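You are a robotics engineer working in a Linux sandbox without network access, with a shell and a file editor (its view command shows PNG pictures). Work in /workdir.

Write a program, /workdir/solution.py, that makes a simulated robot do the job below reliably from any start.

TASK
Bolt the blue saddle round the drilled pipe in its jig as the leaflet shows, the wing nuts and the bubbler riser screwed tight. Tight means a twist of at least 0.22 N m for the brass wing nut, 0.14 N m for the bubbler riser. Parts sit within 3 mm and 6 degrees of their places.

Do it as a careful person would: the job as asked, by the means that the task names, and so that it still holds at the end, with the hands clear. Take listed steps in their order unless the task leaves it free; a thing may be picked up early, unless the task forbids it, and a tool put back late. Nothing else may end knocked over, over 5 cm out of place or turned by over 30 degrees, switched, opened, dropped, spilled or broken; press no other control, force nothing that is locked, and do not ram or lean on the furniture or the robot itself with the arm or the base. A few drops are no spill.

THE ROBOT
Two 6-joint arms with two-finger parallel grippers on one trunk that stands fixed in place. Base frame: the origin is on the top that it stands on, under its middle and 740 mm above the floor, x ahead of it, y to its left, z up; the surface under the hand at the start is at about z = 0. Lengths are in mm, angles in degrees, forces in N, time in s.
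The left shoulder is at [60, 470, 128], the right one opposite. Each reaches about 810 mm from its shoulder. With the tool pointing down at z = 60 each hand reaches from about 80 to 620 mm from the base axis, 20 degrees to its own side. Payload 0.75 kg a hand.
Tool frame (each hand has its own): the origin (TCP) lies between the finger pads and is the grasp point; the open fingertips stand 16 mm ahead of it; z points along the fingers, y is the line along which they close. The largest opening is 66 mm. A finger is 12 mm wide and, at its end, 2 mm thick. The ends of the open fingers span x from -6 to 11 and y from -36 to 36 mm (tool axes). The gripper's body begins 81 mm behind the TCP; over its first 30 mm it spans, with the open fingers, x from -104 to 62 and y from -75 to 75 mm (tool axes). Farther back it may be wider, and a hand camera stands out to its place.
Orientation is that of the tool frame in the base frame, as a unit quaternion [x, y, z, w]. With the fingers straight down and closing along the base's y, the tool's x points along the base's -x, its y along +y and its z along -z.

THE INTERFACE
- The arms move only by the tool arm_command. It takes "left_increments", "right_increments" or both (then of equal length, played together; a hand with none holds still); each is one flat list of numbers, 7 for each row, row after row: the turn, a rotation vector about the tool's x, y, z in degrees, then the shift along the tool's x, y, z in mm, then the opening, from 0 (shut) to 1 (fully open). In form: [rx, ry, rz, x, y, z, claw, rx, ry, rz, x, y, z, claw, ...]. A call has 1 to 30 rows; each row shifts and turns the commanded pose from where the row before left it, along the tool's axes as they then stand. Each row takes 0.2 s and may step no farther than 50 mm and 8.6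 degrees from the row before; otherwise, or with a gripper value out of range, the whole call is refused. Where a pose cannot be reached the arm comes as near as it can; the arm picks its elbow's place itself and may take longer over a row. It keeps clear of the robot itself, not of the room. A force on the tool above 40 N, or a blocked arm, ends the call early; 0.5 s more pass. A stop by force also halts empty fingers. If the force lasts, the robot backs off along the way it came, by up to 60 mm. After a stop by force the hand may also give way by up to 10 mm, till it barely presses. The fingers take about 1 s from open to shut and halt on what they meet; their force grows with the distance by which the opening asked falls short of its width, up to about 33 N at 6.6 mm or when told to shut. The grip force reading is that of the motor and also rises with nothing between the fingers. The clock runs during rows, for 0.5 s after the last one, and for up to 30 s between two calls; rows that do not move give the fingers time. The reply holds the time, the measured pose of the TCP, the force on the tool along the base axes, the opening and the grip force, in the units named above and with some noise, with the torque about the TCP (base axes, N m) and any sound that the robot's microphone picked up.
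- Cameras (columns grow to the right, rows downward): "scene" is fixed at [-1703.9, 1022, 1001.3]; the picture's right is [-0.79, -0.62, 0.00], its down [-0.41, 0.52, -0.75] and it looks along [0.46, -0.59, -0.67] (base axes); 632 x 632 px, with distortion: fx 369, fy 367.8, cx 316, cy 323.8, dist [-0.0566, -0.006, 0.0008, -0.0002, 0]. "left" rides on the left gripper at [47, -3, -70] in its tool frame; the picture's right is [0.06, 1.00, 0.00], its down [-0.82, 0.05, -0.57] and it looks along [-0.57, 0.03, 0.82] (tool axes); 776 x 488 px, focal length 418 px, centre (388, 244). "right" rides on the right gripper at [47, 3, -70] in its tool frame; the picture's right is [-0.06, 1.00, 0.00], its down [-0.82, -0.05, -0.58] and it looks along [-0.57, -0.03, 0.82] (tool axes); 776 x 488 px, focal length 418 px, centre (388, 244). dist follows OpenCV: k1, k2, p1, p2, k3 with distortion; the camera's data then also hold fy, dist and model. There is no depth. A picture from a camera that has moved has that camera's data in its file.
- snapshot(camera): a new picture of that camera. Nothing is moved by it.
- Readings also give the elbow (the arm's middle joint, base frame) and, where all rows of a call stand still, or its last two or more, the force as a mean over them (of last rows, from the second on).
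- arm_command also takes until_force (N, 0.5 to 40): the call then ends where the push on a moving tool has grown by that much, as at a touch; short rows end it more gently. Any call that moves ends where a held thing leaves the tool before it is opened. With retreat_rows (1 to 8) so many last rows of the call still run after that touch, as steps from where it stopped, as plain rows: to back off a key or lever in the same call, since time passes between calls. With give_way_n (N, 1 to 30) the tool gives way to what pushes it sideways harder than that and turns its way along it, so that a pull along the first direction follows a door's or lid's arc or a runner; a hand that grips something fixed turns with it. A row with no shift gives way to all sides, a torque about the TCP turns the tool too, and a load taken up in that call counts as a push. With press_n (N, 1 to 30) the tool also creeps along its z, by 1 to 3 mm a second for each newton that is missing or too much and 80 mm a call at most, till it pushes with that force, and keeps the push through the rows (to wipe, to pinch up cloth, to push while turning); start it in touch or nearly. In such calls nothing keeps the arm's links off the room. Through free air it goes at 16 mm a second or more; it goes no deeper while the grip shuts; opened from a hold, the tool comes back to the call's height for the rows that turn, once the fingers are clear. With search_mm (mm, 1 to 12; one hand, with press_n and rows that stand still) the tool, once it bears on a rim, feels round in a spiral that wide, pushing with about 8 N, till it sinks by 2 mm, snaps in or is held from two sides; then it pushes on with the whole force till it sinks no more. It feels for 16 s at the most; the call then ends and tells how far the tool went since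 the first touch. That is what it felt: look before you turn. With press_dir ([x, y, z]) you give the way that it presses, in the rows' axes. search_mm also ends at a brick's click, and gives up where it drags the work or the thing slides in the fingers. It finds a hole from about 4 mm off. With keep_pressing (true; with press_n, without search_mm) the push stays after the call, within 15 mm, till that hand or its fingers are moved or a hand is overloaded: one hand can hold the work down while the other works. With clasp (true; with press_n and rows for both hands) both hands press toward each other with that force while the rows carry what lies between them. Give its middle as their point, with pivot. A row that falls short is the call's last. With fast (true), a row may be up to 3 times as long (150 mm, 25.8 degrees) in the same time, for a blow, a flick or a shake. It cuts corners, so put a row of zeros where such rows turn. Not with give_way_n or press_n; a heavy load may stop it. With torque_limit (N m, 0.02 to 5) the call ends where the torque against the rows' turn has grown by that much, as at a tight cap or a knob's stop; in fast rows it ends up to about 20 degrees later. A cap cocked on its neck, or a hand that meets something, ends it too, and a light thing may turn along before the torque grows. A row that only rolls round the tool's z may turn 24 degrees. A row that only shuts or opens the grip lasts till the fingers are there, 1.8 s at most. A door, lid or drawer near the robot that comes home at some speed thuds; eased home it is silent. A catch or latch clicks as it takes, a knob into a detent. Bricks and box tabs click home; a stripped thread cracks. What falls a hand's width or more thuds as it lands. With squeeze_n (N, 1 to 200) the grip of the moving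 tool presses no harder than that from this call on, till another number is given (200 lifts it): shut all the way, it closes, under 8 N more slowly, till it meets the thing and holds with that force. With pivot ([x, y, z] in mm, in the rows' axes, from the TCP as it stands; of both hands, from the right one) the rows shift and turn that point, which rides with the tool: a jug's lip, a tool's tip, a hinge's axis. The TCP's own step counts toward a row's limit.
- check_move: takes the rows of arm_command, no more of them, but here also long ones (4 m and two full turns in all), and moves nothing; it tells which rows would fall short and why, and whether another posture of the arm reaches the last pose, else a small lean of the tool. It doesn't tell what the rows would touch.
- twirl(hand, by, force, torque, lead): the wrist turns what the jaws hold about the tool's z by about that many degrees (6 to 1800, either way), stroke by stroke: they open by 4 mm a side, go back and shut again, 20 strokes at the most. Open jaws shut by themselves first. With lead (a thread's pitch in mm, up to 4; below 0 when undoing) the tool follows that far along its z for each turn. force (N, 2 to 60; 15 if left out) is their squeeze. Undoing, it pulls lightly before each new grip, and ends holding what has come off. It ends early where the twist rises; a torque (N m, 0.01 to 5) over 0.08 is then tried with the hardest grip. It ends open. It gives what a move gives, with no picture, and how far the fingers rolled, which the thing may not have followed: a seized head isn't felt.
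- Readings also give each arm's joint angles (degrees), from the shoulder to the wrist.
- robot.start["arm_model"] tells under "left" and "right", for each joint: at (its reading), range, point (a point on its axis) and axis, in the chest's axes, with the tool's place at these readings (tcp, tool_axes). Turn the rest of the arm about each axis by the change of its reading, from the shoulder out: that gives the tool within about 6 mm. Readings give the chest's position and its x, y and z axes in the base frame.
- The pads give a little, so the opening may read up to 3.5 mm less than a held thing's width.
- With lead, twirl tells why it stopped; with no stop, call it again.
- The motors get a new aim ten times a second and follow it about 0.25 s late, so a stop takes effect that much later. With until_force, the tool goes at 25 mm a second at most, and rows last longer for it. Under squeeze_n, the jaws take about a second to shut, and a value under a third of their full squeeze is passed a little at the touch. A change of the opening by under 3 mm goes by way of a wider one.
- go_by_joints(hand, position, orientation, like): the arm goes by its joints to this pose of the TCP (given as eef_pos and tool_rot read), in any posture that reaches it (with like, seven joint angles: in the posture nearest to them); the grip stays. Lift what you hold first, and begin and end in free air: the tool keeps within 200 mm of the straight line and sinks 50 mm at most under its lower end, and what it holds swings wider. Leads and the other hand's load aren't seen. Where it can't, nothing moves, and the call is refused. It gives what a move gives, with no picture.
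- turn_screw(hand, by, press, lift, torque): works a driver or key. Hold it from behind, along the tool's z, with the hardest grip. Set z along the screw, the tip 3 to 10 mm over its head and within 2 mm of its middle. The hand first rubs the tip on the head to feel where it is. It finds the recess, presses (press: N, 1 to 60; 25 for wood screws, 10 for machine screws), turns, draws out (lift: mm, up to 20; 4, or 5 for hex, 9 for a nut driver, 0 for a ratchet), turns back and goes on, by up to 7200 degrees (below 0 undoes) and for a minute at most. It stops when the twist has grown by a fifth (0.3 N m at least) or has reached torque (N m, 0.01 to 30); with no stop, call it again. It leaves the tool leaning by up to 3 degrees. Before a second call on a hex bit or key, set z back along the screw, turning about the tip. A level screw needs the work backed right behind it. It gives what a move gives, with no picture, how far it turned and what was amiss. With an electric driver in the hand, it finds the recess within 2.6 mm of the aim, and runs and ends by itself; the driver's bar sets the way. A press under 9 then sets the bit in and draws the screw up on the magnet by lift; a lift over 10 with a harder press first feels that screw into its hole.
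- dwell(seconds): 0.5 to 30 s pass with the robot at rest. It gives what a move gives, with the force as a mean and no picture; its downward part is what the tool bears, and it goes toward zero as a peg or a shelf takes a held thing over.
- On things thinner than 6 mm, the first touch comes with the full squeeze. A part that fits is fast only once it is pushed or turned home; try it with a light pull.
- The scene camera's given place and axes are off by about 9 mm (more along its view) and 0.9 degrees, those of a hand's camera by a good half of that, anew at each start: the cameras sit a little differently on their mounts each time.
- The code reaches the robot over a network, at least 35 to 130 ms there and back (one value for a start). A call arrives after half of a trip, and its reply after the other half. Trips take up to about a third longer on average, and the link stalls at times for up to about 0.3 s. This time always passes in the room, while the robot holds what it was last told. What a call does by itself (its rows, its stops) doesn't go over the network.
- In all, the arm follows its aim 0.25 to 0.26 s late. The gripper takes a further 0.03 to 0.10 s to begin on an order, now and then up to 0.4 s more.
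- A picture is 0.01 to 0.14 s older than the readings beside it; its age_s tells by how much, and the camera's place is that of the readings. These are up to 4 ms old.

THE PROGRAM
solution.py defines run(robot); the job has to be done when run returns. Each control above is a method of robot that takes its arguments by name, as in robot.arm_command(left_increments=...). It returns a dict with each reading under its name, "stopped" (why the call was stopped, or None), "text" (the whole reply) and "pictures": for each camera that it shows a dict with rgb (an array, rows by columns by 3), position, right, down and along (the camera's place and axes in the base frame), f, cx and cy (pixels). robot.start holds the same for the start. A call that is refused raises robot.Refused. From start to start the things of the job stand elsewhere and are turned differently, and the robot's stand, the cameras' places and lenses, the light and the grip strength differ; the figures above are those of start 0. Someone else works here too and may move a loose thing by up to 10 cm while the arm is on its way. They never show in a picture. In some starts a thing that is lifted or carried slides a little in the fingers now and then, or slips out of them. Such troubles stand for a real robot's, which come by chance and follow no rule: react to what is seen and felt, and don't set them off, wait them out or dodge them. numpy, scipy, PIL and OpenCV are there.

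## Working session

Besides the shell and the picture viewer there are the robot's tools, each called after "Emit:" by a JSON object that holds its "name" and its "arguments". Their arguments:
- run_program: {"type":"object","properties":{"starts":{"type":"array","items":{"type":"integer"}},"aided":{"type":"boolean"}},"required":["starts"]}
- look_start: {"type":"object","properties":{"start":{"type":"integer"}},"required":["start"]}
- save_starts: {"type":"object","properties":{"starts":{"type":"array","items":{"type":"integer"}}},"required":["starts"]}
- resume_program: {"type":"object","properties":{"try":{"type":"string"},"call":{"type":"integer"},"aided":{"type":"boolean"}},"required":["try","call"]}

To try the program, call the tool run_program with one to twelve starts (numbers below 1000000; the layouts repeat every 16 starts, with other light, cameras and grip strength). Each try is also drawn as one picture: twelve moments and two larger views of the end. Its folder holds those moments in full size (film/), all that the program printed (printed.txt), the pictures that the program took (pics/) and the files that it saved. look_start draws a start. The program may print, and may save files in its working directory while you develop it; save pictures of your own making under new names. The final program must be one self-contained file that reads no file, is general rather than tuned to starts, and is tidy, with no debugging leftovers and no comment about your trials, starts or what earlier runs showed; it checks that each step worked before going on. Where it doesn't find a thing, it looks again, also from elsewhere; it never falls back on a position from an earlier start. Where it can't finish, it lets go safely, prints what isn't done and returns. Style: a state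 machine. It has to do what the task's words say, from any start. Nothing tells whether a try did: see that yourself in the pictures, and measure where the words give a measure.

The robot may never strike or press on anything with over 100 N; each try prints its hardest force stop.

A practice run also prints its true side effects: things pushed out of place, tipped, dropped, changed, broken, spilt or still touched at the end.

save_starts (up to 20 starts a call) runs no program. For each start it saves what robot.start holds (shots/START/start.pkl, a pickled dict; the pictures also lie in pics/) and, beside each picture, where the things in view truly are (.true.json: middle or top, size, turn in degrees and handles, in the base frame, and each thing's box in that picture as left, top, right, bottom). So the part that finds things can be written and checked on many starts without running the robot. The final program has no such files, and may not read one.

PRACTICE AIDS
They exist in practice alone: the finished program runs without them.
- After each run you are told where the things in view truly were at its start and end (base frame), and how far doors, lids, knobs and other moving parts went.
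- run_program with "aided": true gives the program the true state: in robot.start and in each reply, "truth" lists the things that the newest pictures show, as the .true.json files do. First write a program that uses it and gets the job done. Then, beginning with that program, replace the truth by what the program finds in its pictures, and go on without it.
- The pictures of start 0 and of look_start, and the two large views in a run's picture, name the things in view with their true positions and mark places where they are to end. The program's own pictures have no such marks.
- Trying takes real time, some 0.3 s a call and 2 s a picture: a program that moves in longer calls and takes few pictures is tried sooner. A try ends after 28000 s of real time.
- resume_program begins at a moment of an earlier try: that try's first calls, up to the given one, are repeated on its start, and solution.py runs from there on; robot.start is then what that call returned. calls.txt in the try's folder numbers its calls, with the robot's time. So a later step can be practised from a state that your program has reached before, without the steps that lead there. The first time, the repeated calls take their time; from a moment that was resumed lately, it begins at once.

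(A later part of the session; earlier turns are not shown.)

```bash
cd /workdir; cat src/k_hand.py
```

```text
# ---------------------------------------------------------------- handling things

HOPS = [(0, 0), (0, 0), (0.8, 0), (-0.8, 0), (0, 0.8), (0, -0.8), (1.4, 0), (-1.4, 0)]
WRIST_END, WRIST_FRICTION = 160.0, 0.1


class Gone(Trouble):
    """A part is not where it was thought to be."""

    def __init__(self, thing, reason):
        super().__init__(f"the {thing.kind.name} {reason}")
        self.thing = thing


class Hand:
    """The arm with its eye, what it knows of the bench, and what it holds."""

    def __init__(self, robot):
        self.robot, self.arm = robot, Arm(robot)
        self.calibration = Calibration(self.arm)
        self.jig = Thing(JIG, pose(300, -200))
        self.things = [Thing(TURRET, pose(*SHOULDER[:2])), Thing(MAST, pose())]
        self.load = self.grip = self.hold = None

    def others(self, thing=None):
        return [other for other in self.things if other is not thing and other is not self.load]

    def lose(self, thing, reason):
        self.things.remove(thing)
        return Gone(thing, reason)

    # ---- moving and looking

    def confirm(self, went=True):
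        """After a move: the arm was not stopped, and the load is still between the fingers."""
        if self.load:
            self.load.pose = self.arm.tool @ self.hold
            if self.arm.opening < max(0.5 * self.grip.width - 1.5, 0.8):
                load, self.load = self.load, None
                raise self.lose(load, "is not in the hand")
        if not went:
            raise Trouble("the arm was stopped")

    def travel(self, goal, claw=None):
        arm = self.arm
        solids = hand_solids(round(max(claw or 0, arm.opening))) + ([self.load.mesh.box.moved(self.hold)] if self.load else [])
        self.confirm(arm.follow(route(arm, Space(self.others()), goal, solids), claw, fast=True))
        arm.resync(arm.command)
        self.confirm()

    def move(self, *goals, **how):
        self.confirm(self.arm.move(*goals, **how))

    def look(self):
        """A picture; where it shows the jig, it also keeps the calibration fresh."""
        picture = self.arm.look()
        self.confirm()
        if norm(picture.camera[:2, 3] - self.jig.pose[:2, 3]) < 170:
            screens = [t.body(picture) for t in self.things if t.kind and norm(t.middle - self.jig.pose[:3, 3]) < 220]
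            self.calibration.see_jig(picture, screens)
            self.move_jig()
        return picture

    def look_at(self, point, distance, count):
        """Pictures of a point from several sides."""
        azimuth = np.degrees(np.arctan2(*(point[:2] - SHOULDER[:2])[::-1]))
        space, pictures = Space(self.others()), []
        for spin in (0, 70, -70, 140, -140, 35, -35):
            tools = [pose(*point, rz=azimuth) @ pose(ry=-pitch) @ viewpoint((0, 0, 0), distance, spin)
                     for pitch in range(-10, 41, 10)]
            tool, cost = cheapest(tools, lambda t: awkwardness(self.arm, t, t), lambda t: space.crowding(t, FULL_OPENING))
            if len(pictures) < count and cost < 15:
                self.travel(tool, FULL_OPENING)
                pictures.append(self.look())
        return pictures

    def move_jig(self):
        """What is fitted goes with the jig."""
        self.jig.pose = self.calibration.jig
        for thing in self.things:
            if thing.seat is not None:
                thing.pose = self.jig.pose @ thing.seat

    # ---- taking and leaving

    def pick(self, thing, grip):
        """Take a thing up. Where there is room, the fingers come wide open, so that it is well seen."""
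        arm, space, pictures = self.arm, Space(self.others(thing)), []
        roomy = all(space.crowding(thing.pose @ grip.tool @ pose(z=-back), claw) < 8 for back, claw in ((35, 66), (16, 55)))
        self.travel(thing.pose @ grip.tool @ pose(z=-HOVER), FULL_OPENING if roomy else grip.opening)
        for back, claw in ((16, max(grip.opening, 45 * roomy)), (2, grip.opening)):
            pictures.append(self.look())
            lean = 1 if lean_of(thing.pose) < 1.5 else 4
            seen = refine(pictures, thing, (3, 3, 1, lean, lean, 8), self.others(thing), (8, 6, 4, 2.5, 1.5, 1, 1))
            print('  pick', back, roomy, round(seen.merit, 2), seen.last.round(2), gap(seen.pose, thing.pose))  #dbg
            if seen.merit < 0.35 or seen.last < 0.25:
                raise self.lose(thing, "is not where it was")
            thing.pose = seen.pose
            self.move(thing.pose @ grip.tool @ pose(z=-back), claw=claw, step=15)
        arm.line_up(grip.pad, apply(thing.pose, grip.point), 0, 0.9 if thing.kind.size < 30 else 1.5, 0.8, 8)
        if space.gaps(pose(z=-2.4) @ thing.pose @ grip.tool, hand_solids(grip.width)[:2]).min() < 0.5:
            arm.sink(2, grip.pad)
        print('  settled', gap(arm.tool, thing.pose @ grip.tool))  #dbg
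        arm.send([], 0, hold=2)
        print('  shut', arm.opening, arm.reply['right_finger_force'], gap(arm.tool, thing.pose @ grip.tool))  #dbg
        hold = inv(arm.tool) @ thing.pose @ grip.tool @ grip.hold
        overhung = self.jig.distance(thing.middle) < 5 and thing.middle[2] < POST_TOP - 5
        self.load, self.grip, self.hold = thing, grip, pose(y=-apply(hold, grip.point)[1]) @ hold
        self.confirm()
        self.move(arm.tool @ pose(z=-40) if overhung else pose(z=30) @ arm.tool, step=10)
        self.see_load(self.look(), (1.5, 0.3, 0.4, 1.5 + abs(grip.angles[3]) / 4, 3, 5))

    def see_load(self, picture, sigmas=(0.25, 0.2, 1.5, 1, 3, 3)):
        """Measure how the load sits between the fingers; it may have slid or swung."""
        kind, pad = self.load.kind, pose(*self.grip.pad)

        def fitted(hold, sigmas):
            return refine([picture], Thing(kind.mesh, picture.tool @ hold, kind), sigmas, (), (6, 4, 2.5, 1.5, 1, 1),
                          picture.tool @ pad)

        seen, to_camera = fitted(self.hold, sigmas), inv(self.arm.mount)
        if seen.merit < 0.5:
            shifts = grid(about(9, 0.7), [0], about(9, 0.7)) @ to_camera[:3, :3].T
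            ranking = []
            for angle in about(36, 6):
                swung = to_camera @ pad @ pose(ry=angle) @ inv(pad) @ self.hold
                ranking.append(Outline(picture, kind.mesh, swung, spacing=6).search([swung], shifts, 4))
            ranking.sort(key=lambda entry: -entry[1])
            other = max((fitted(self.arm.mount @ slid, (1.5, 0.3, 1.5, 1.5, 4, 5)) for slid, _ in ranking[:2]), key=lambda t: t.merit)
            print('  slid?', round(seen.merit, 2), round(other.merit, 2), gap(inv(picture.tool) @ other.pose, self.hold))  #dbg
            seen = other if other.merit > seen.merit + 0.08 else seen
        print('  load', round(seen.merit, 2), self.arm.opening, gap(inv(picture.tool) @ seen.pose, self.hold))  #dbg
        if seen.merit > 0.35:
            self.hold, self.load.pose = inv(picture.tool) @ seen.pose, seen.pose

    def let_go(self):
        """Open a little, draw back along the fingers, and open fully."""
        arm = self.arm
        self.load = None
        arm.send([], min(self.grip.width + 7, FULL_OPENING), hold=2)
        self.move(arm.tool @ pose(z=-25), step=8)
        self.move(raised(arm, arm.tool, 25), claw=FULL_OPENING, step=10, hold=1)

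    def set_down(self, spot):
        """Leave the load on a free spot of the table, as nearly upright as the grip allows."""
        def goal():
            place = choose_rest(self.arm, Space(self.others()), self.load.kind, spot, self.grip, self.hold)[0]
            if place is None:
                raise Trouble(f"the {self.load.kind.name} can't be set down as it is held")
            print('  rest', six(place), lean_of(place))  #dbg
            return place

        place, before = goal(), self.hold
        self.travel(pose(z=25) @ place @ inv(self.hold))
        self.see_load(self.look())
        if norm(gap(self.hold, before)) > 5:
            place = goal()
            self.travel(pose(z=25) @ place @ inv(self.hold))
        self.move(pose(z=4) @ place @ inv(self.hold), step=8)
        self.move(pose(z=-TOUCH) @ place @ inv(self.hold), step=2, learn=False)
        self.let_go()

    # ---- fitting a part

    def measure(self, step, pictures, place=None, loosen=1.0):
        """The step's part, fitted to the pictures. The outlet rocks, so it is not trusted to hide what lies on it."""
        part = step.part
        place = part.pose if place is None else place
        screens = [t for t in self.things if t is not part and (t.kind is not OUTLETS or part.kind is BOLTS)]
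        return refine(pictures, Thing(part.mesh, place, part.kind), loosen * step.play, screens,
                      (8, 6, 4, 2.5, 1.5, 1, 1), place @ pose(*part.kind.middle))

    def update(self, step, seen, least):
        """Take over a measurement of a fitted part if it is good enough, and tell whether it was."""
        print('  seated', step.kind.name, round(seen.merit, 2), round(seen.support, 2), gap(seen.pose, step.part.pose), six(inv(self.jig.pose) @ seen.pose), truth(step.kind.name.split()[-1]))  #dbg
        if seen.merit > least:
            step.part.pose, step.part.seat = seen.pose, inv(self.jig.pose) @ seen.pose
        return seen.merit > least

    def inspect(self, step, picture):
        """Measure how the step's part sits; unless the picture shows that all is well, look from other sides too."""
        if self.update(step, self.measure(step, [picture]), 0.45) and step.sits_well():
            return
        part = step.part
        pictures = [picture, *self.look_at(part.middle, 170, 2)]
        place = turned_to_hole(pictures, part) if part.kind is PIPES else part.pose
        spins = range(0, 180, 15) if part.kind is NUTS else (0,)
        guesses = [pose(z=z) @ place @ pose(rz=spin) for z, spin in grid(np.linspace(0, step.entry - step.height, 4), spins)]
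        if not self.update(step, max((self.measure(step, pictures, g, 3) for g in guesses), key=lambda t: t.merit), 0.3):
            step.part = None
            raise self.lose(part, "is not in its place")

    def choose_place(self, step, grip, hold, space):
        """The pose at which a part that is held so is best let go, its height over the seat, and the cost."""
        for extra in range(4):
            release = max(step.release, 0) + extra if extra else step.release
            seat = pose(z=max(release, 0)) @ self.jig.pose @ step.aim()
            goals = step.kind.twins(seat)
            if step.pitch:
                goals = [tool @ hold for tool in helix(self.arm, seat, hold, np.arange(-WRIST_END, 0, 15), 0)]
            goal, cost = choose_goal(self.arm, space, goals, grip, hold,
                                     lambda goal: bool(step.pitch) * (self.arm.joints(goal @ inv(hold))[5] + WRIST_END) / 30)
            if goal is not None:
                break
        return goal, release, cost + 0.4 * extra

    def choose_seat(self, step):
        """The seat in the jig's frame, turned as suits the load, and the height at which the fingers must let go."""
        goal, release, _ = self.choose_place(step, self.grip, self.hold, Space(self.others()))
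        if goal is None:
            raise Trouble(f"the {step.kind.name} can't be fitted as it is held")
        return pose(z=-max(release, 0)) @ inv(self.jig.pose) @ goal, release

    def over(self, seat, height):
        """The tool pose with the load at a height over a seat."""
        return pose(z=height) @ self.jig.pose @ seat @ inv(self.hold)

    def height_over(self, seat):
        return (self.arm.tool @ self.hold)[2, 3] - seat[2, 3]

    def insert(self, step):
        """Bring the load over its seat and feel it in, trying a little to each side where it sticks."""
        seat, release = self.choose_seat(step)
        self.travel(self.over(seat, step.entry + 30))
        picture = self.look()
        self.see_load(picture)
        if step.base:
            self.update(step.base, self.measure(step.base, [picture]), 0.45)
        seat, release = self.choose_seat(step)
        if norm(gap(self.over(seat, 0), self.arm.tool)[3:]) > 12:
            self.travel(self.over(seat, step.entry + 30))
        gates = list(step.gates)
        for hop in HOPS:
            while gates and (self.pass_gate(seat, *gates[0], hop, release) or step.pitch):
                gates, hop = gates[1:], (0, 0)
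            if not gates:
                if self.start_thread(step, self.load.pose) if step.pitch else self.lower_home(step, seat, release):
                    return
                gates, (seat, release) = list(step.gates), self.choose_seat(step)
        raise Trouble(f"the {step.kind.name} does not go in")

    def pass_gate(self, seat, entry, base, hop, release):
        """Centre the load just over a gate and lower it. Tells whether it went through."""
        arm = self.arm
        self.move(self.over(seat, entry + 5), step=8)
        self.see_load(self.look())
        self.move(self.over(seat, entry + 2.5), step=8)
        point, shift = self.hold[:3, 3], np.clip(base.mouth() - seat[:2, 3], -1.2, 1.2) if base else 0
        arm.line_up(point, apply(self.jig.pose, seat[:3, 3] + [*np.add(shift, hop), entry]), 2, 0.4)
        self.confirm()
        print('  gate', entry, hop, shift, 'jig', self.calibration.support, gap(arm.tool @ self.hold, self.jig.pose @ seat))  #dbg
        for depth in (3.5, 4.5):
            self.confirm(arm.sink(self.height_over(seat) - max(entry - depth, release), point))
            print('      at', gap(arm.tool @ self.hold, self.jig.pose @ seat), arm.reply['right_wrist_force'])  #dbg
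            if self.height_over(seat) < max(entry - 2.5, release + 1.2):
                return True
        return False

    def lower_home(self, step, seat, release):
        """Lower the load the rest of the way. Tells whether it got there."""
        for level in np.arange(release + 4, self.height_over(seat) - 3, 6)[::-1]:
            self.move(self.over(seat, level), step=2, learn=False)
            print('      at', gap(self.arm.tool @ self.hold, self.jig.pose @ seat), self.arm.reply['right_wrist_force'])  #dbg
            if self.height_over(seat) > level + 5:
                return False
        for _ in range(2):
            if self.height_over(seat) > max(release, 0) + 1.2:
                self.confirm(self.arm.sink(self.height_over(seat) - release, self.hold[:3, 3]))
                print('      at', gap(self.arm.tool @ self.hold, self.jig.pose @ seat), self.arm.reply['right_wrist_force'])  #dbg
        self.see_load(self.look())
        return self.height_over(seat) < max(release, 0) + 3 and lean_of(self.load.pose) < 8 + 2 * step.play[3]

    def true_pipe(self, step, covered):
        """If the pipe has rolled, or is too far along to be covered, put it right by its end. Tells whether it had to."""
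        arm, pipe, space = self.arm, step.part, Space(self.others(step.part))
        axes = self.jig.pose @ step.seat
        grips = [Grip(Handle((x, 0, 0), 2 * PIPE_RADIUS, (4,)), 4, yaw) for x in (-57, 57) for yaw in ALONG]
        grip = cheapest(grips, lambda g: arm.strain(axes @ g.tool) + space.crowding(axes @ g.tool, g.opening))[0]
        if not grip:
            raise Trouble("the pipe's ends can't be reached")
        tool = axes @ grip.tool
        self.travel(viewpoint(apply(axes, grip.point), 150, yaw_of(tool @ DOWN)), FULL_OPENING)
        picture = self.look()
        seen = refine([picture], Thing(PIPE, axes, PIPES), (1, 1, 0.5, 0.01, 0.5, 0.5), self.others(pipe), centre=axes)
        roll, along = roll_by_print(picture, seen.pose) or 0.0, pipe.seat[1, 3]
        shift = 0.0 if covered or abs(along) < 1.5 else -along
        print('  roll', roll, along, round(seen.merit, 2), truth('pipe'))  #dbg
        if abs(roll) < 4 and not shift:
            return False
        self.travel(tool @ pose(z=-HOVER))
        self.move(tool, claw=grip.opening, step=12)
        arm.send([], 0, hold=2)
        before = inv(axes) @ arm.tool
        self.move(axes @ pose(shift, rx=-roll) @ before, swing=2, learn=False)
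        along += (inv(axes) @ arm.tool @ inv(before))[0, 3]
        print('  along', along)  #dbg
        self.grip = grip
        self.let_go()
        pipe.seat = pose(y=along, rz=yaw_of(pipe.seat) - yaw_of(step.seat)) @ step.seat
        return True

    # ---- threads

    def drive(self, step, axis, hold, height, end, torque, fast=False):
        """Turn a part inward, until the wrist stands at end or the torque is met. Tells whether it went all the way."""
        start = self.arm.q[5]
        wrists = steps_to(start, end, 24 if fast else 8.2)
        poses = helix(self.arm, axis, hold, wrists, height - step.pitch * (wrists - start) / 360)
        went = self.arm.follow(poses, learn=False, torque_limit=torque, fast=fast)
        print('    drive', went, round(height, 1), round(self.arm.q[5], 1), self.arm.reply['right_wrist_torque'], self.arm.reply['right_wrist_force'], gap(self.arm.tool @ hold, axis)[:3], self.arm.opening, truth(step.kind.name))  #dbg
        self.confirm(went or "torque" in str(self.arm.reply["stopped"]))
        return went

    def start_thread(self, step, place):
        """Grip the part anew as it stands on its thread, press it on and give it a turn. If it binds, turn it back."""
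        arm, axis = self.arm, self.jig.pose @ step.aim()
        self.grip = Grip(step.handle, step.handle.depths[0])
        self.hold, before = self.grip.hold, arm.q[5]
        wrist = arm.joints(frame(axis[:3, 3], pose(rz=yaw_of(place))) @ self.grip.tool)[5]
        wrist = before + wrap(wrist - before, step.kind.period or 1)
        arm.send([], self.grip.width + 5, hold=1)
        self.move(helix(arm, axis, self.hold, [wrist], step.release)[0], step=3, swing=4)
        arm.send([], 0, hold=1)
        print('    regrip', arm.opening, gap(arm.tool @ self.hold, axis), truth(step.kind.name))  #dbg
        if self.drive(step, axis, self.hold, step.release - 3.5, WRIST_END, 0.15):
            return True
        wrists = steps_to(arm.q[5], -WRIST_END - 5, 16)
        self.confirm(arm.follow(helix(arm, axis, self.hold, wrists, np.linspace(0, 2, len(wrists)) + step.release),
                                learn=False, fast=True))
        return False

    def twist_home(self, step, axis, hold, height):
        """Turn on by small steps until the wrist bears well over the twist that is asked, or more than that twist
        for so long that the fingers must be slipping. Tells whether it did."""
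        arm, twists = self.arm, []
        for wrist in np.arange(arm.q[5] + 4, WRIST_END + 10, 4):
            self.confirm(arm.follow(helix(arm, axis, hold, [wrist], height), hold=2, learn=False))
            twists.append(arm.reply["right_wrist_torque"][2] - WRIST_FRICTION)
            print('    twist', round(wrist, 1), round(arm.q[5], 1), arm.reply['right_wrist_torque'], arm.opening, arm.reply['right_finger_force'])  #dbg
            if twists[-1] > 1.5 * step.twist + 0.04 or len(twists) >= 12 and np.mean(twists[-12:]) > step.twist:
                return True
        return False

    def wind_nut(self, step):
        """Push a wing nut round by some half turns, with the fingers as a fork between its wings.
        Tells how far it turned and whether its twist was met."""
        arm, nut = self.arm, step.part
        fork, gap_width, play, lift, end = inv(pose(z=14.5) @ DOWN @ pose(-3, 0, -FINGERTIP)), 16, 43, 13, 125

        def over(wrists, heights):
            return helix(arm, self.jig.pose @ step.aim(), fork, wrists, heights)

        def between_wings():
            return wrap(arm.joints(pose(*nut.pose[:3, 3], rz=yaw_of(nut.pose)) @ inv(fork))[5] + 75, 180) - 75

        expected = step.height
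        self.travel(over([between_wings()], expected + 24)[0], 34)
        self.inspect(step, self.look())
        height, start = step.height, between_wings()
        self.move(over([start], height + lift + 2)[0], claw=gap_width, hold=1)
        if height > max(expected + 2, step.release - 1.5):
            self.start_thread(step, nut.pose)
            nut.seat = inv(self.jig.pose) @ arm.tool @ self.hold
            self.let_go()
            raise Trouble("the wing nut had not taken its thread")
        way_in, turned = [], 0
        for _ in range(int(np.clip(round(2 * height / step.pitch), 2, 5))):
            self.confirm(arm.follow(way_in + over(start, height + np.array([5, 0])), learn=False, fast=True))
            if (arm.tool @ fork)[2, 3] > step.seat[2, 3] + height + 5:
                raise Trouble("the fingers did not get between the wings")
            axis = self.jig.pose @ step.aim()
            firm = (not self.drive(step, axis, fork, height, end, step.twist, fast=height > 2)
                    and self.twist_home(step, axis, fork, height - 0.5))
            wrist, astray = arm.q[5], norm(gap(arm.tool @ fork, axis)[:2]) > 3.5
            turned += wrist - play - start
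            height -= step.pitch * (wrist - play - start) / 360
            nut.seat = inv(self.jig.pose) @ over([wrist - play], height)[0] @ fork
            self.move_jig()
            way_out = over(wrist - np.array([20, 30, 35, 35]), height + np.array([0, 7, lift, lift]))
            if wrist < end - 5 or firm or astray:
                arm.follow(way_out[:1], gap_width + 3, learn=False)
                break
            start = wrist - play - 180
            way_in = way_out + over([*steps_to(wrist - 35, start, 24), start], height + lift)
        self.confirm(arm.follow(way_out + [pose(z=12) @ way_out[-1]], learn=False, fast=True))
        return turned, firm

    def wind_riser(self, step):
        """Screw the riser in by its head, gripping it anew for each turn.
        Tells how far the hand turned until the twist rose, and whether the twist was met."""
        arm, grip = self.arm, Grip(step.handle, step.handle.depths[0])
        hold = grip.hold

        def over(wrists, heights):
            return helix(arm, self.jig.pose @ step.aim(), hold, wrists, heights)

        self.travel(over([-WRIST_END], step.height + HOVER)[0], FULL_OPENING)
        self.inspect(step, self.look())
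        height, turned = step.height, 0
        self.move(over([-WRIST_END], height)[0], claw=grip.opening, step=12)
        for _ in range(int(np.clip(round(height / step.pitch) + 2, 2, 4))):
            arm.send([], 0, hold=1)
            axis = self.jig.pose @ step.aim()
            free = self.drive(step, axis, hold, height - 1, WRIST_END, step.twist, fast=height > 6)
            turned += arm.q[5] + WRIST_END
            height -= step.pitch * (arm.q[5] + WRIST_END) / 360
            firm = not free and self.twist_home(step, axis, hold, height - 1)
            step.part.seat[2, 3] = step.seat[2, 3] + height
            arm.send([], grip.opening, hold=1)
            if firm:
                break
            self.confirm(arm.follow(over(steps_to(arm.q[5], -WRIST_END, 24), height), learn=False, fast=True))
        self.move_jig()
        self.move(pose(z=HOVER) @ arm.tool, step=12)
        arm.resync()
        return turned, firm
```

```bash
cd /workdir; cat src/z_job.py
```

```text
# ---------------------------------------------------------------- the job, as a state machine

SURVEY = [(50, 190, 330, -8, 0), (80, 210, 310, 0, 0), (78, 340, 310, 0, 0), (60, 440, 310, 15, 0), (38, 380, 310, 0, 0),
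          (40, 380, 310, 0, 90), (10, 380, 310, 0, 90), (-20, 320, 310, 0, 90), (-30, 200, 310, 0, 90),
          (25, 200, 310, 0, 40), (0, 300, 310, 0, -40), (-5, 440, 310, 15, -160), (50, 380, 310, 0, -160)]
TOUR = [(200, -110, 0, 0), (220, -60, 15, -10), (280, 10, 25, 15), (230, 45, -15, 0), (170, 80, -5, -20),
        (220, 110, 15, 0), (200, 170, 0, 10)]
BENCH = (40, 570, -670, 200)
PATIENCE = 16
PATIENCE = 10  #dbg
STOCK = {PIPES: 1, OUTLETS: 1, LOWERS: 1, RACKS: 1, RISERS: 1, GROMMETS: 1, NUTS: 2, BOLTS: 2, WASHERS: 2}


class Job:
    """Each state does its work and returns the next state."""

    def __init__(self, robot):
        self.robot, self.hand = robot, Hand(robot)
        self.steps = leaflet_steps()
        self.step = self.trouble = None
        self.setbacks, self.overview, self.last_seen, self.vain = 0, [], {}, []
        self.pipe_is_true = self.disturbed = False

    def run(self, state):
        while state:
            print('>>', state.__name__, self.step and self.step.kind.name, self.hand.arm.reply['time_s'])  #dbg
            try:
                state = state()
            except Trouble as trouble:
                print('TROUBLE', trouble)  #dbg
                self.trouble, self.setbacks = trouble, self.setbacks + 1
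                if isinstance(trouble, Gone):
                    self.last_seen[trouble.thing.kind] = trouble.thing.middle
                    self.vain.append(trouble.thing.middle)
                state = self.recover if self.setbacks < PATIENCE else self.give_up

    def sweep(self):
        pictures = []
        for view in SURVEY:
            self.hand.move(radial(*view), claw=FULL_OPENING)
            pictures.append(self.hand.arm.look())
        self.overview = pictures[:]
        return pictures

    def take_in(self, pictures, kind, fallen=False):
        """Add the things of a kind that are not known yet."""
        things = self.hand.things
        missing = STOCK.get(kind, 1) - sum(thing.kind is kind for thing in things)
        found = search(pictures, kind, things, BENCH, missing, fallen) if missing else []
        missing and print('  found', kind.name, [(six(t.pose), round(t.merit, 2)) for t in found])  #dbg
        things += found

    def pursue(self, pictures, kind, area, least, trust):
        """Add one thing of a kind, however it lies. Others look like it from afar, so each is looked at from near by;
        what lies where the hand has reached in vain is trusted less."""
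        def credit(thing):
            return thing.merit - 0.15 * sum(norm(thing.middle - point) < 20 for point in self.vain)

        hand, found = self.hand, []
        hints = search(pictures, kind, hand.things, area, 5, True, least)
        for hint in sorted(hints, key=lambda hint: -credit(hint) * (0.5 + hint.share)):
            print('  hint', kind.name, six(hint.pose), round(lean_of(hint.pose)), round(hint.merit, 2), round(hint.share, 2))  #dbg
            near = hand.look_at(hint.middle, 160 + 1.5 * kind.size, 3)
            found += search(near, kind, hand.things, square(hint.middle, 10 + kind.size), 1, True, 0.5)
            print('  found', kind.name, [(six(t.pose), round(lean_of(t.pose)), round(t.merit, 2)) for t in found])  #dbg
            if found and credit(found[-1]) > 0.62:
                break
        found = sorted((thing for thing in found if credit(thing) > trust), key=credit)[-1:]
        hand.things += found
        return bool(found)

    # ---- states

    def park_left(self):
        """The left arm is not needed; it goes out of the way."""
        start, shoulder = self.robot.start, SHOULDER[:2] * [1, -1]
        at, axes = np.array(start["left_eef_pos"]), Rotation.from_quat(start["left_tool_rot"]).as_matrix()
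        if at[1] < shoulder[1] - 70:
            rows = []
            for goal in (np.r_[shoulder + 380 * unit(at[:2] - shoulder), 290], np.r_[shoulder + [340, 0], 290]):
                count = int(norm(goal - at) / 45) + 1
                rows += [0, 0, 0, *((goal - at) @ axes / count).tolist(), 1] * count
                at = goal
            self.robot.arm_command(left_increments=rows)
        return self.survey

    def survey(self):
        """Calibrate at the jig, and find what stands on the bench."""
        hand = self.hand
        arm, calibration = hand.arm, hand.calibration
        del hand.things[2:]
        arm.resync()
        hand.move(raised(arm, arm.tool, 310 - arm.tool[2, 3]), claw=FULL_OPENING)
        pictures = self.sweep()
        calibration.see_fingers([pictures[0], pictures[9]])
        if not any(calibration.spot_jig(pictures[i], hand.jig.pose[:2, 3]) for i in (0, 9, 12, 1)):
            raise Trouble("the jig is not to be seen")
        for picture in pictures:
            arm.register(picture)
            calibration.see_jig(picture)
        hand.move_jig()
        for picture in pictures:
            arm.register(picture)
        hand.things += [hand.jig, spot_leaflet(pictures, (530, -200)), spot_leaflet(pictures, (400, -880))]
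        for view in TOUR:
            tool = viewpoint(apply(hand.jig.pose, [0, 0, 30]), *view)
            if np.isfinite(awkwardness(arm, tool, tool) + Space(hand.things).crowding(tool, FULL_OPENING)):
                hand.travel(tool)
                pictures.append(hand.look())
        for picture in pictures:
            arm.register(picture)
        print(calibration.x, [(six(t.pose), t.merit) for t in hand.things[3:]])  #dbg
        for kind in STOCK:
            self.take_in(pictures, kind)
        cradles = [Thing(CRADLE, pose(*t.pose[:2, 3], rz=yaw_of(t.pose)), CRADLES)
                   for t in hand.things if t.kind is PIPES and t.pose[2, 3] > 21]
        hand.things += cradles
        self.take_in(pictures, CRADLES)
        for kind in STOCK:
            self.take_in(pictures, kind, fallen=True)
        return self.choose

    def choose(self):
        """Go on with the first step that is not done. Both wing nuts are started before they are run down in turns."""
        step = next((step for step in self.steps if not step.part), None)
        slack = [other for other in self.steps if other.part and not other.done]
        if slack and not (step and step.kind is slack[0].kind):
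            step = max(slack, key=lambda other: other.height)
        checkpoint('choose ' + (step.kind.name if step else ''), self)  #dbg
        self.step = step
        if not step:
            return self.finish
        if self.setbacks >= PATIENCE:
            return self.give_up
        if self.disturbed:
            return self.review
        if not self.pipe_is_true and (step.kind is OUTLETS or step.part):
            return self.true_pipe
        return self.tighten if step.part else self.fetch

    def find(self):
        """Look for the step's part: first round the place where it was last, then all over the bench."""
        hand, kind = self.hand, self.step.kind
        if kind in self.last_seen:
            point = self.last_seen.pop(kind) * [1, 1, 0] + 10 * UP
            if self.pursue(hand.look_at(point, 280, 3), kind, square(point, 135), 0.42, 0.48):
                return self.fetch
        hand.travel(radial(*SURVEY[0]), FULL_OPENING)
        if self.pursue(self.sweep(), kind, BENCH, 0.3, 0):
            return self.fetch
        raise Trouble(f"no {kind.name} is to be seen")

    def fetch(self):
        """Take up a part for the step; if no grip can bring it straight to its seat, take it to set it down anew."""
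        hand, step = self.hand, self.step
        loose = [thing for thing in hand.things if thing.kind is step.kind and thing.seat is None]
        if not loose or step.kind in self.last_seen:
            return self.find
        thing = min(loose, key=lambda thing: norm(thing.middle - apply(hand.jig.pose, step.seat[:3, 3])))
        arm, space, grips = hand.arm, Space(hand.others(thing)), thing.grips()
        grip = choose_grip(arm, space, thing, [grip for grip in grips if grip.straight or not step.pitch],
                           lambda grip: hand.choose_place(step, grip, grip.hold, space)[2])
        if grip:
            hand.pick(thing, grip)
            return self.fit
        spot = free_spot(self.overview, hand.others(thing))
        grip = choose_grip(arm, space, thing, grips, lambda grip: choose_rest(arm, space, step.kind, spot, grip, grip.hold)[1])
        if not grip:
            raise hand.lose(thing, "can't be gripped where it lies")
        hand.pick(thing, grip)
        return self.set_down

    def set_down(self):
        """Leave the load on the table, where it is then found anew."""
        hand, part = self.hand, self.hand.load
        hand.set_down(free_spot(self.overview, hand.others()))
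        hand.things.remove(part)
        self.last_seen[part.kind], self.setbacks = part.middle, self.setbacks + 1
        return self.choose

    def fit(self):
        """Put the load in its place. If it slips out right over it, it may well have dropped in."""
        hand, step, part = self.hand, self.step, self.hand.load
        self.pipe_is_true &= step.kind is RISERS
        try:
            hand.insert(step)
        except Gone:
            if norm((inv(hand.jig.pose) @ part.pose)[:2, 3] - step.aim()[:2, 3]) > 6:
                raise
            hand.things.append(part)
        lift = pose(z=step.release if step.pitch else 0, rz=yaw_of(inv(hand.jig.pose) @ part.pose))
        step.part, part.seat = part, pose(*step.aim()[:3, 3]) @ lift
        hand.move_jig()
        hand.let_go()
        return self.check

    def check(self):
        """See that the part sits in its place, and how the parts sit on which later ones are centred."""
        hand, step, part = self.hand, self.step, self.step.part
        picture = hand.look()
        hand.inspect(step, picture)
        if not step.sits_well():
            step.part = part.seat = None
            raise Trouble(f"the {step.kind.name} sits badly")
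        for base in {later.base for later in self.steps if later.base and later.base.part and not later.part} - {step}:
            hand.update(base, hand.measure(base, [picture]), 0.45)
        return self.choose

    def review(self):
        """Look again at the part that was laid in last, in case it has been disturbed."""
        fitted, self.disturbed = [step for step in self.steps if step.part], False
        if not fitted or fitted[-1].twist:
            return self.choose
        self.step = fitted[-1]
        return self.check

    def true_pipe(self):
        """The pipe rolls easily; its hole must be on top before it is covered and before it is clamped."""
        pipe = next(step for step in self.steps if step.kind is PIPES)
        self.pipe_is_true = not self.hand.true_pipe(pipe, self.step.kind is not OUTLETS)
        if self.pipe_is_true:
            return self.choose
        raise Trouble("the pipe does not lie true")

    def tighten(self):
        """Screw a part on. It is tight when, seen at its seat and turned once more, it bears its twist at once.
        Where one wing nut goes down, the other may come slack."""
        hand, step = self.hand, self.step
        step.passes += 1
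        turned, firm = (hand.wind_nut if step.kind is NUTS else hand.wind_riser)(step)
        print('  wound', round(turned), firm, round(step.height, 1))  #dbg
        if turned > 60:
            for other in self.steps:
                other.tight &= other.kind is not step.kind
        elif firm and step.height > 0.6 * step.release:
            raise Trouble(f"the {step.kind.name} binds before it is home")
        else:
            step.tight = firm
        if not step.tight and step.passes > 9:
            raise Trouble(f"the {step.kind.name} does not get tight")
        return self.choose

    def recover(self):
        """Get the hand clear of things again after a trouble. A part that won't go in is set down and gripped anew."""
        hand, arm = self.hand, self.hand.arm
        self.disturbed |= bool(norm(arm.tool[:2, 3] - hand.jig.pose[:2, 3]) < 130)
        if not hand.load and arm.opening < FULL_OPENING - 3:
            arm.send([], min(arm.opening + 6, FULL_OPENING), hold=1)
        if arm.tool[2, 3] < 200:
            arm.move(raised(arm, arm.tool, 50), step=12)
        arm.resync()
        hand.confirm()
        return self.set_down if hand.load else self.choose if self.step else self.survey

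    def give_up(self):
        """Let go safely and tell what is left."""
        hand, arm = self.hand, self.hand.arm
        print("Not done:", ", ".join(step.kind.name for step in self.steps if not step.done), "-", self.trouble)
        try:
            if hand.load:
                hand.set_down(free_spot(self.overview, hand.others()))
        except Trouble as trouble:
            print("The part in the hand could not be set down with care:", trouble)
        arm.send([], min(arm.opening + 8, FULL_OPENING), hold=2)
        arm.move(raised(arm, arm.tool, 80), step=12)

    def finish(self):
        """Take the hand well away from the work."""
        self.hand.move(raised(self.hand.arm, self.hand.arm.tool, 80), claw=FULL_OPENING)
        print("Done: the saddle is bolted round the pipe; the wing nuts and the riser are tight.")


def run(robot):
    job = Job(robot)
    job.run(job.park_left)
```

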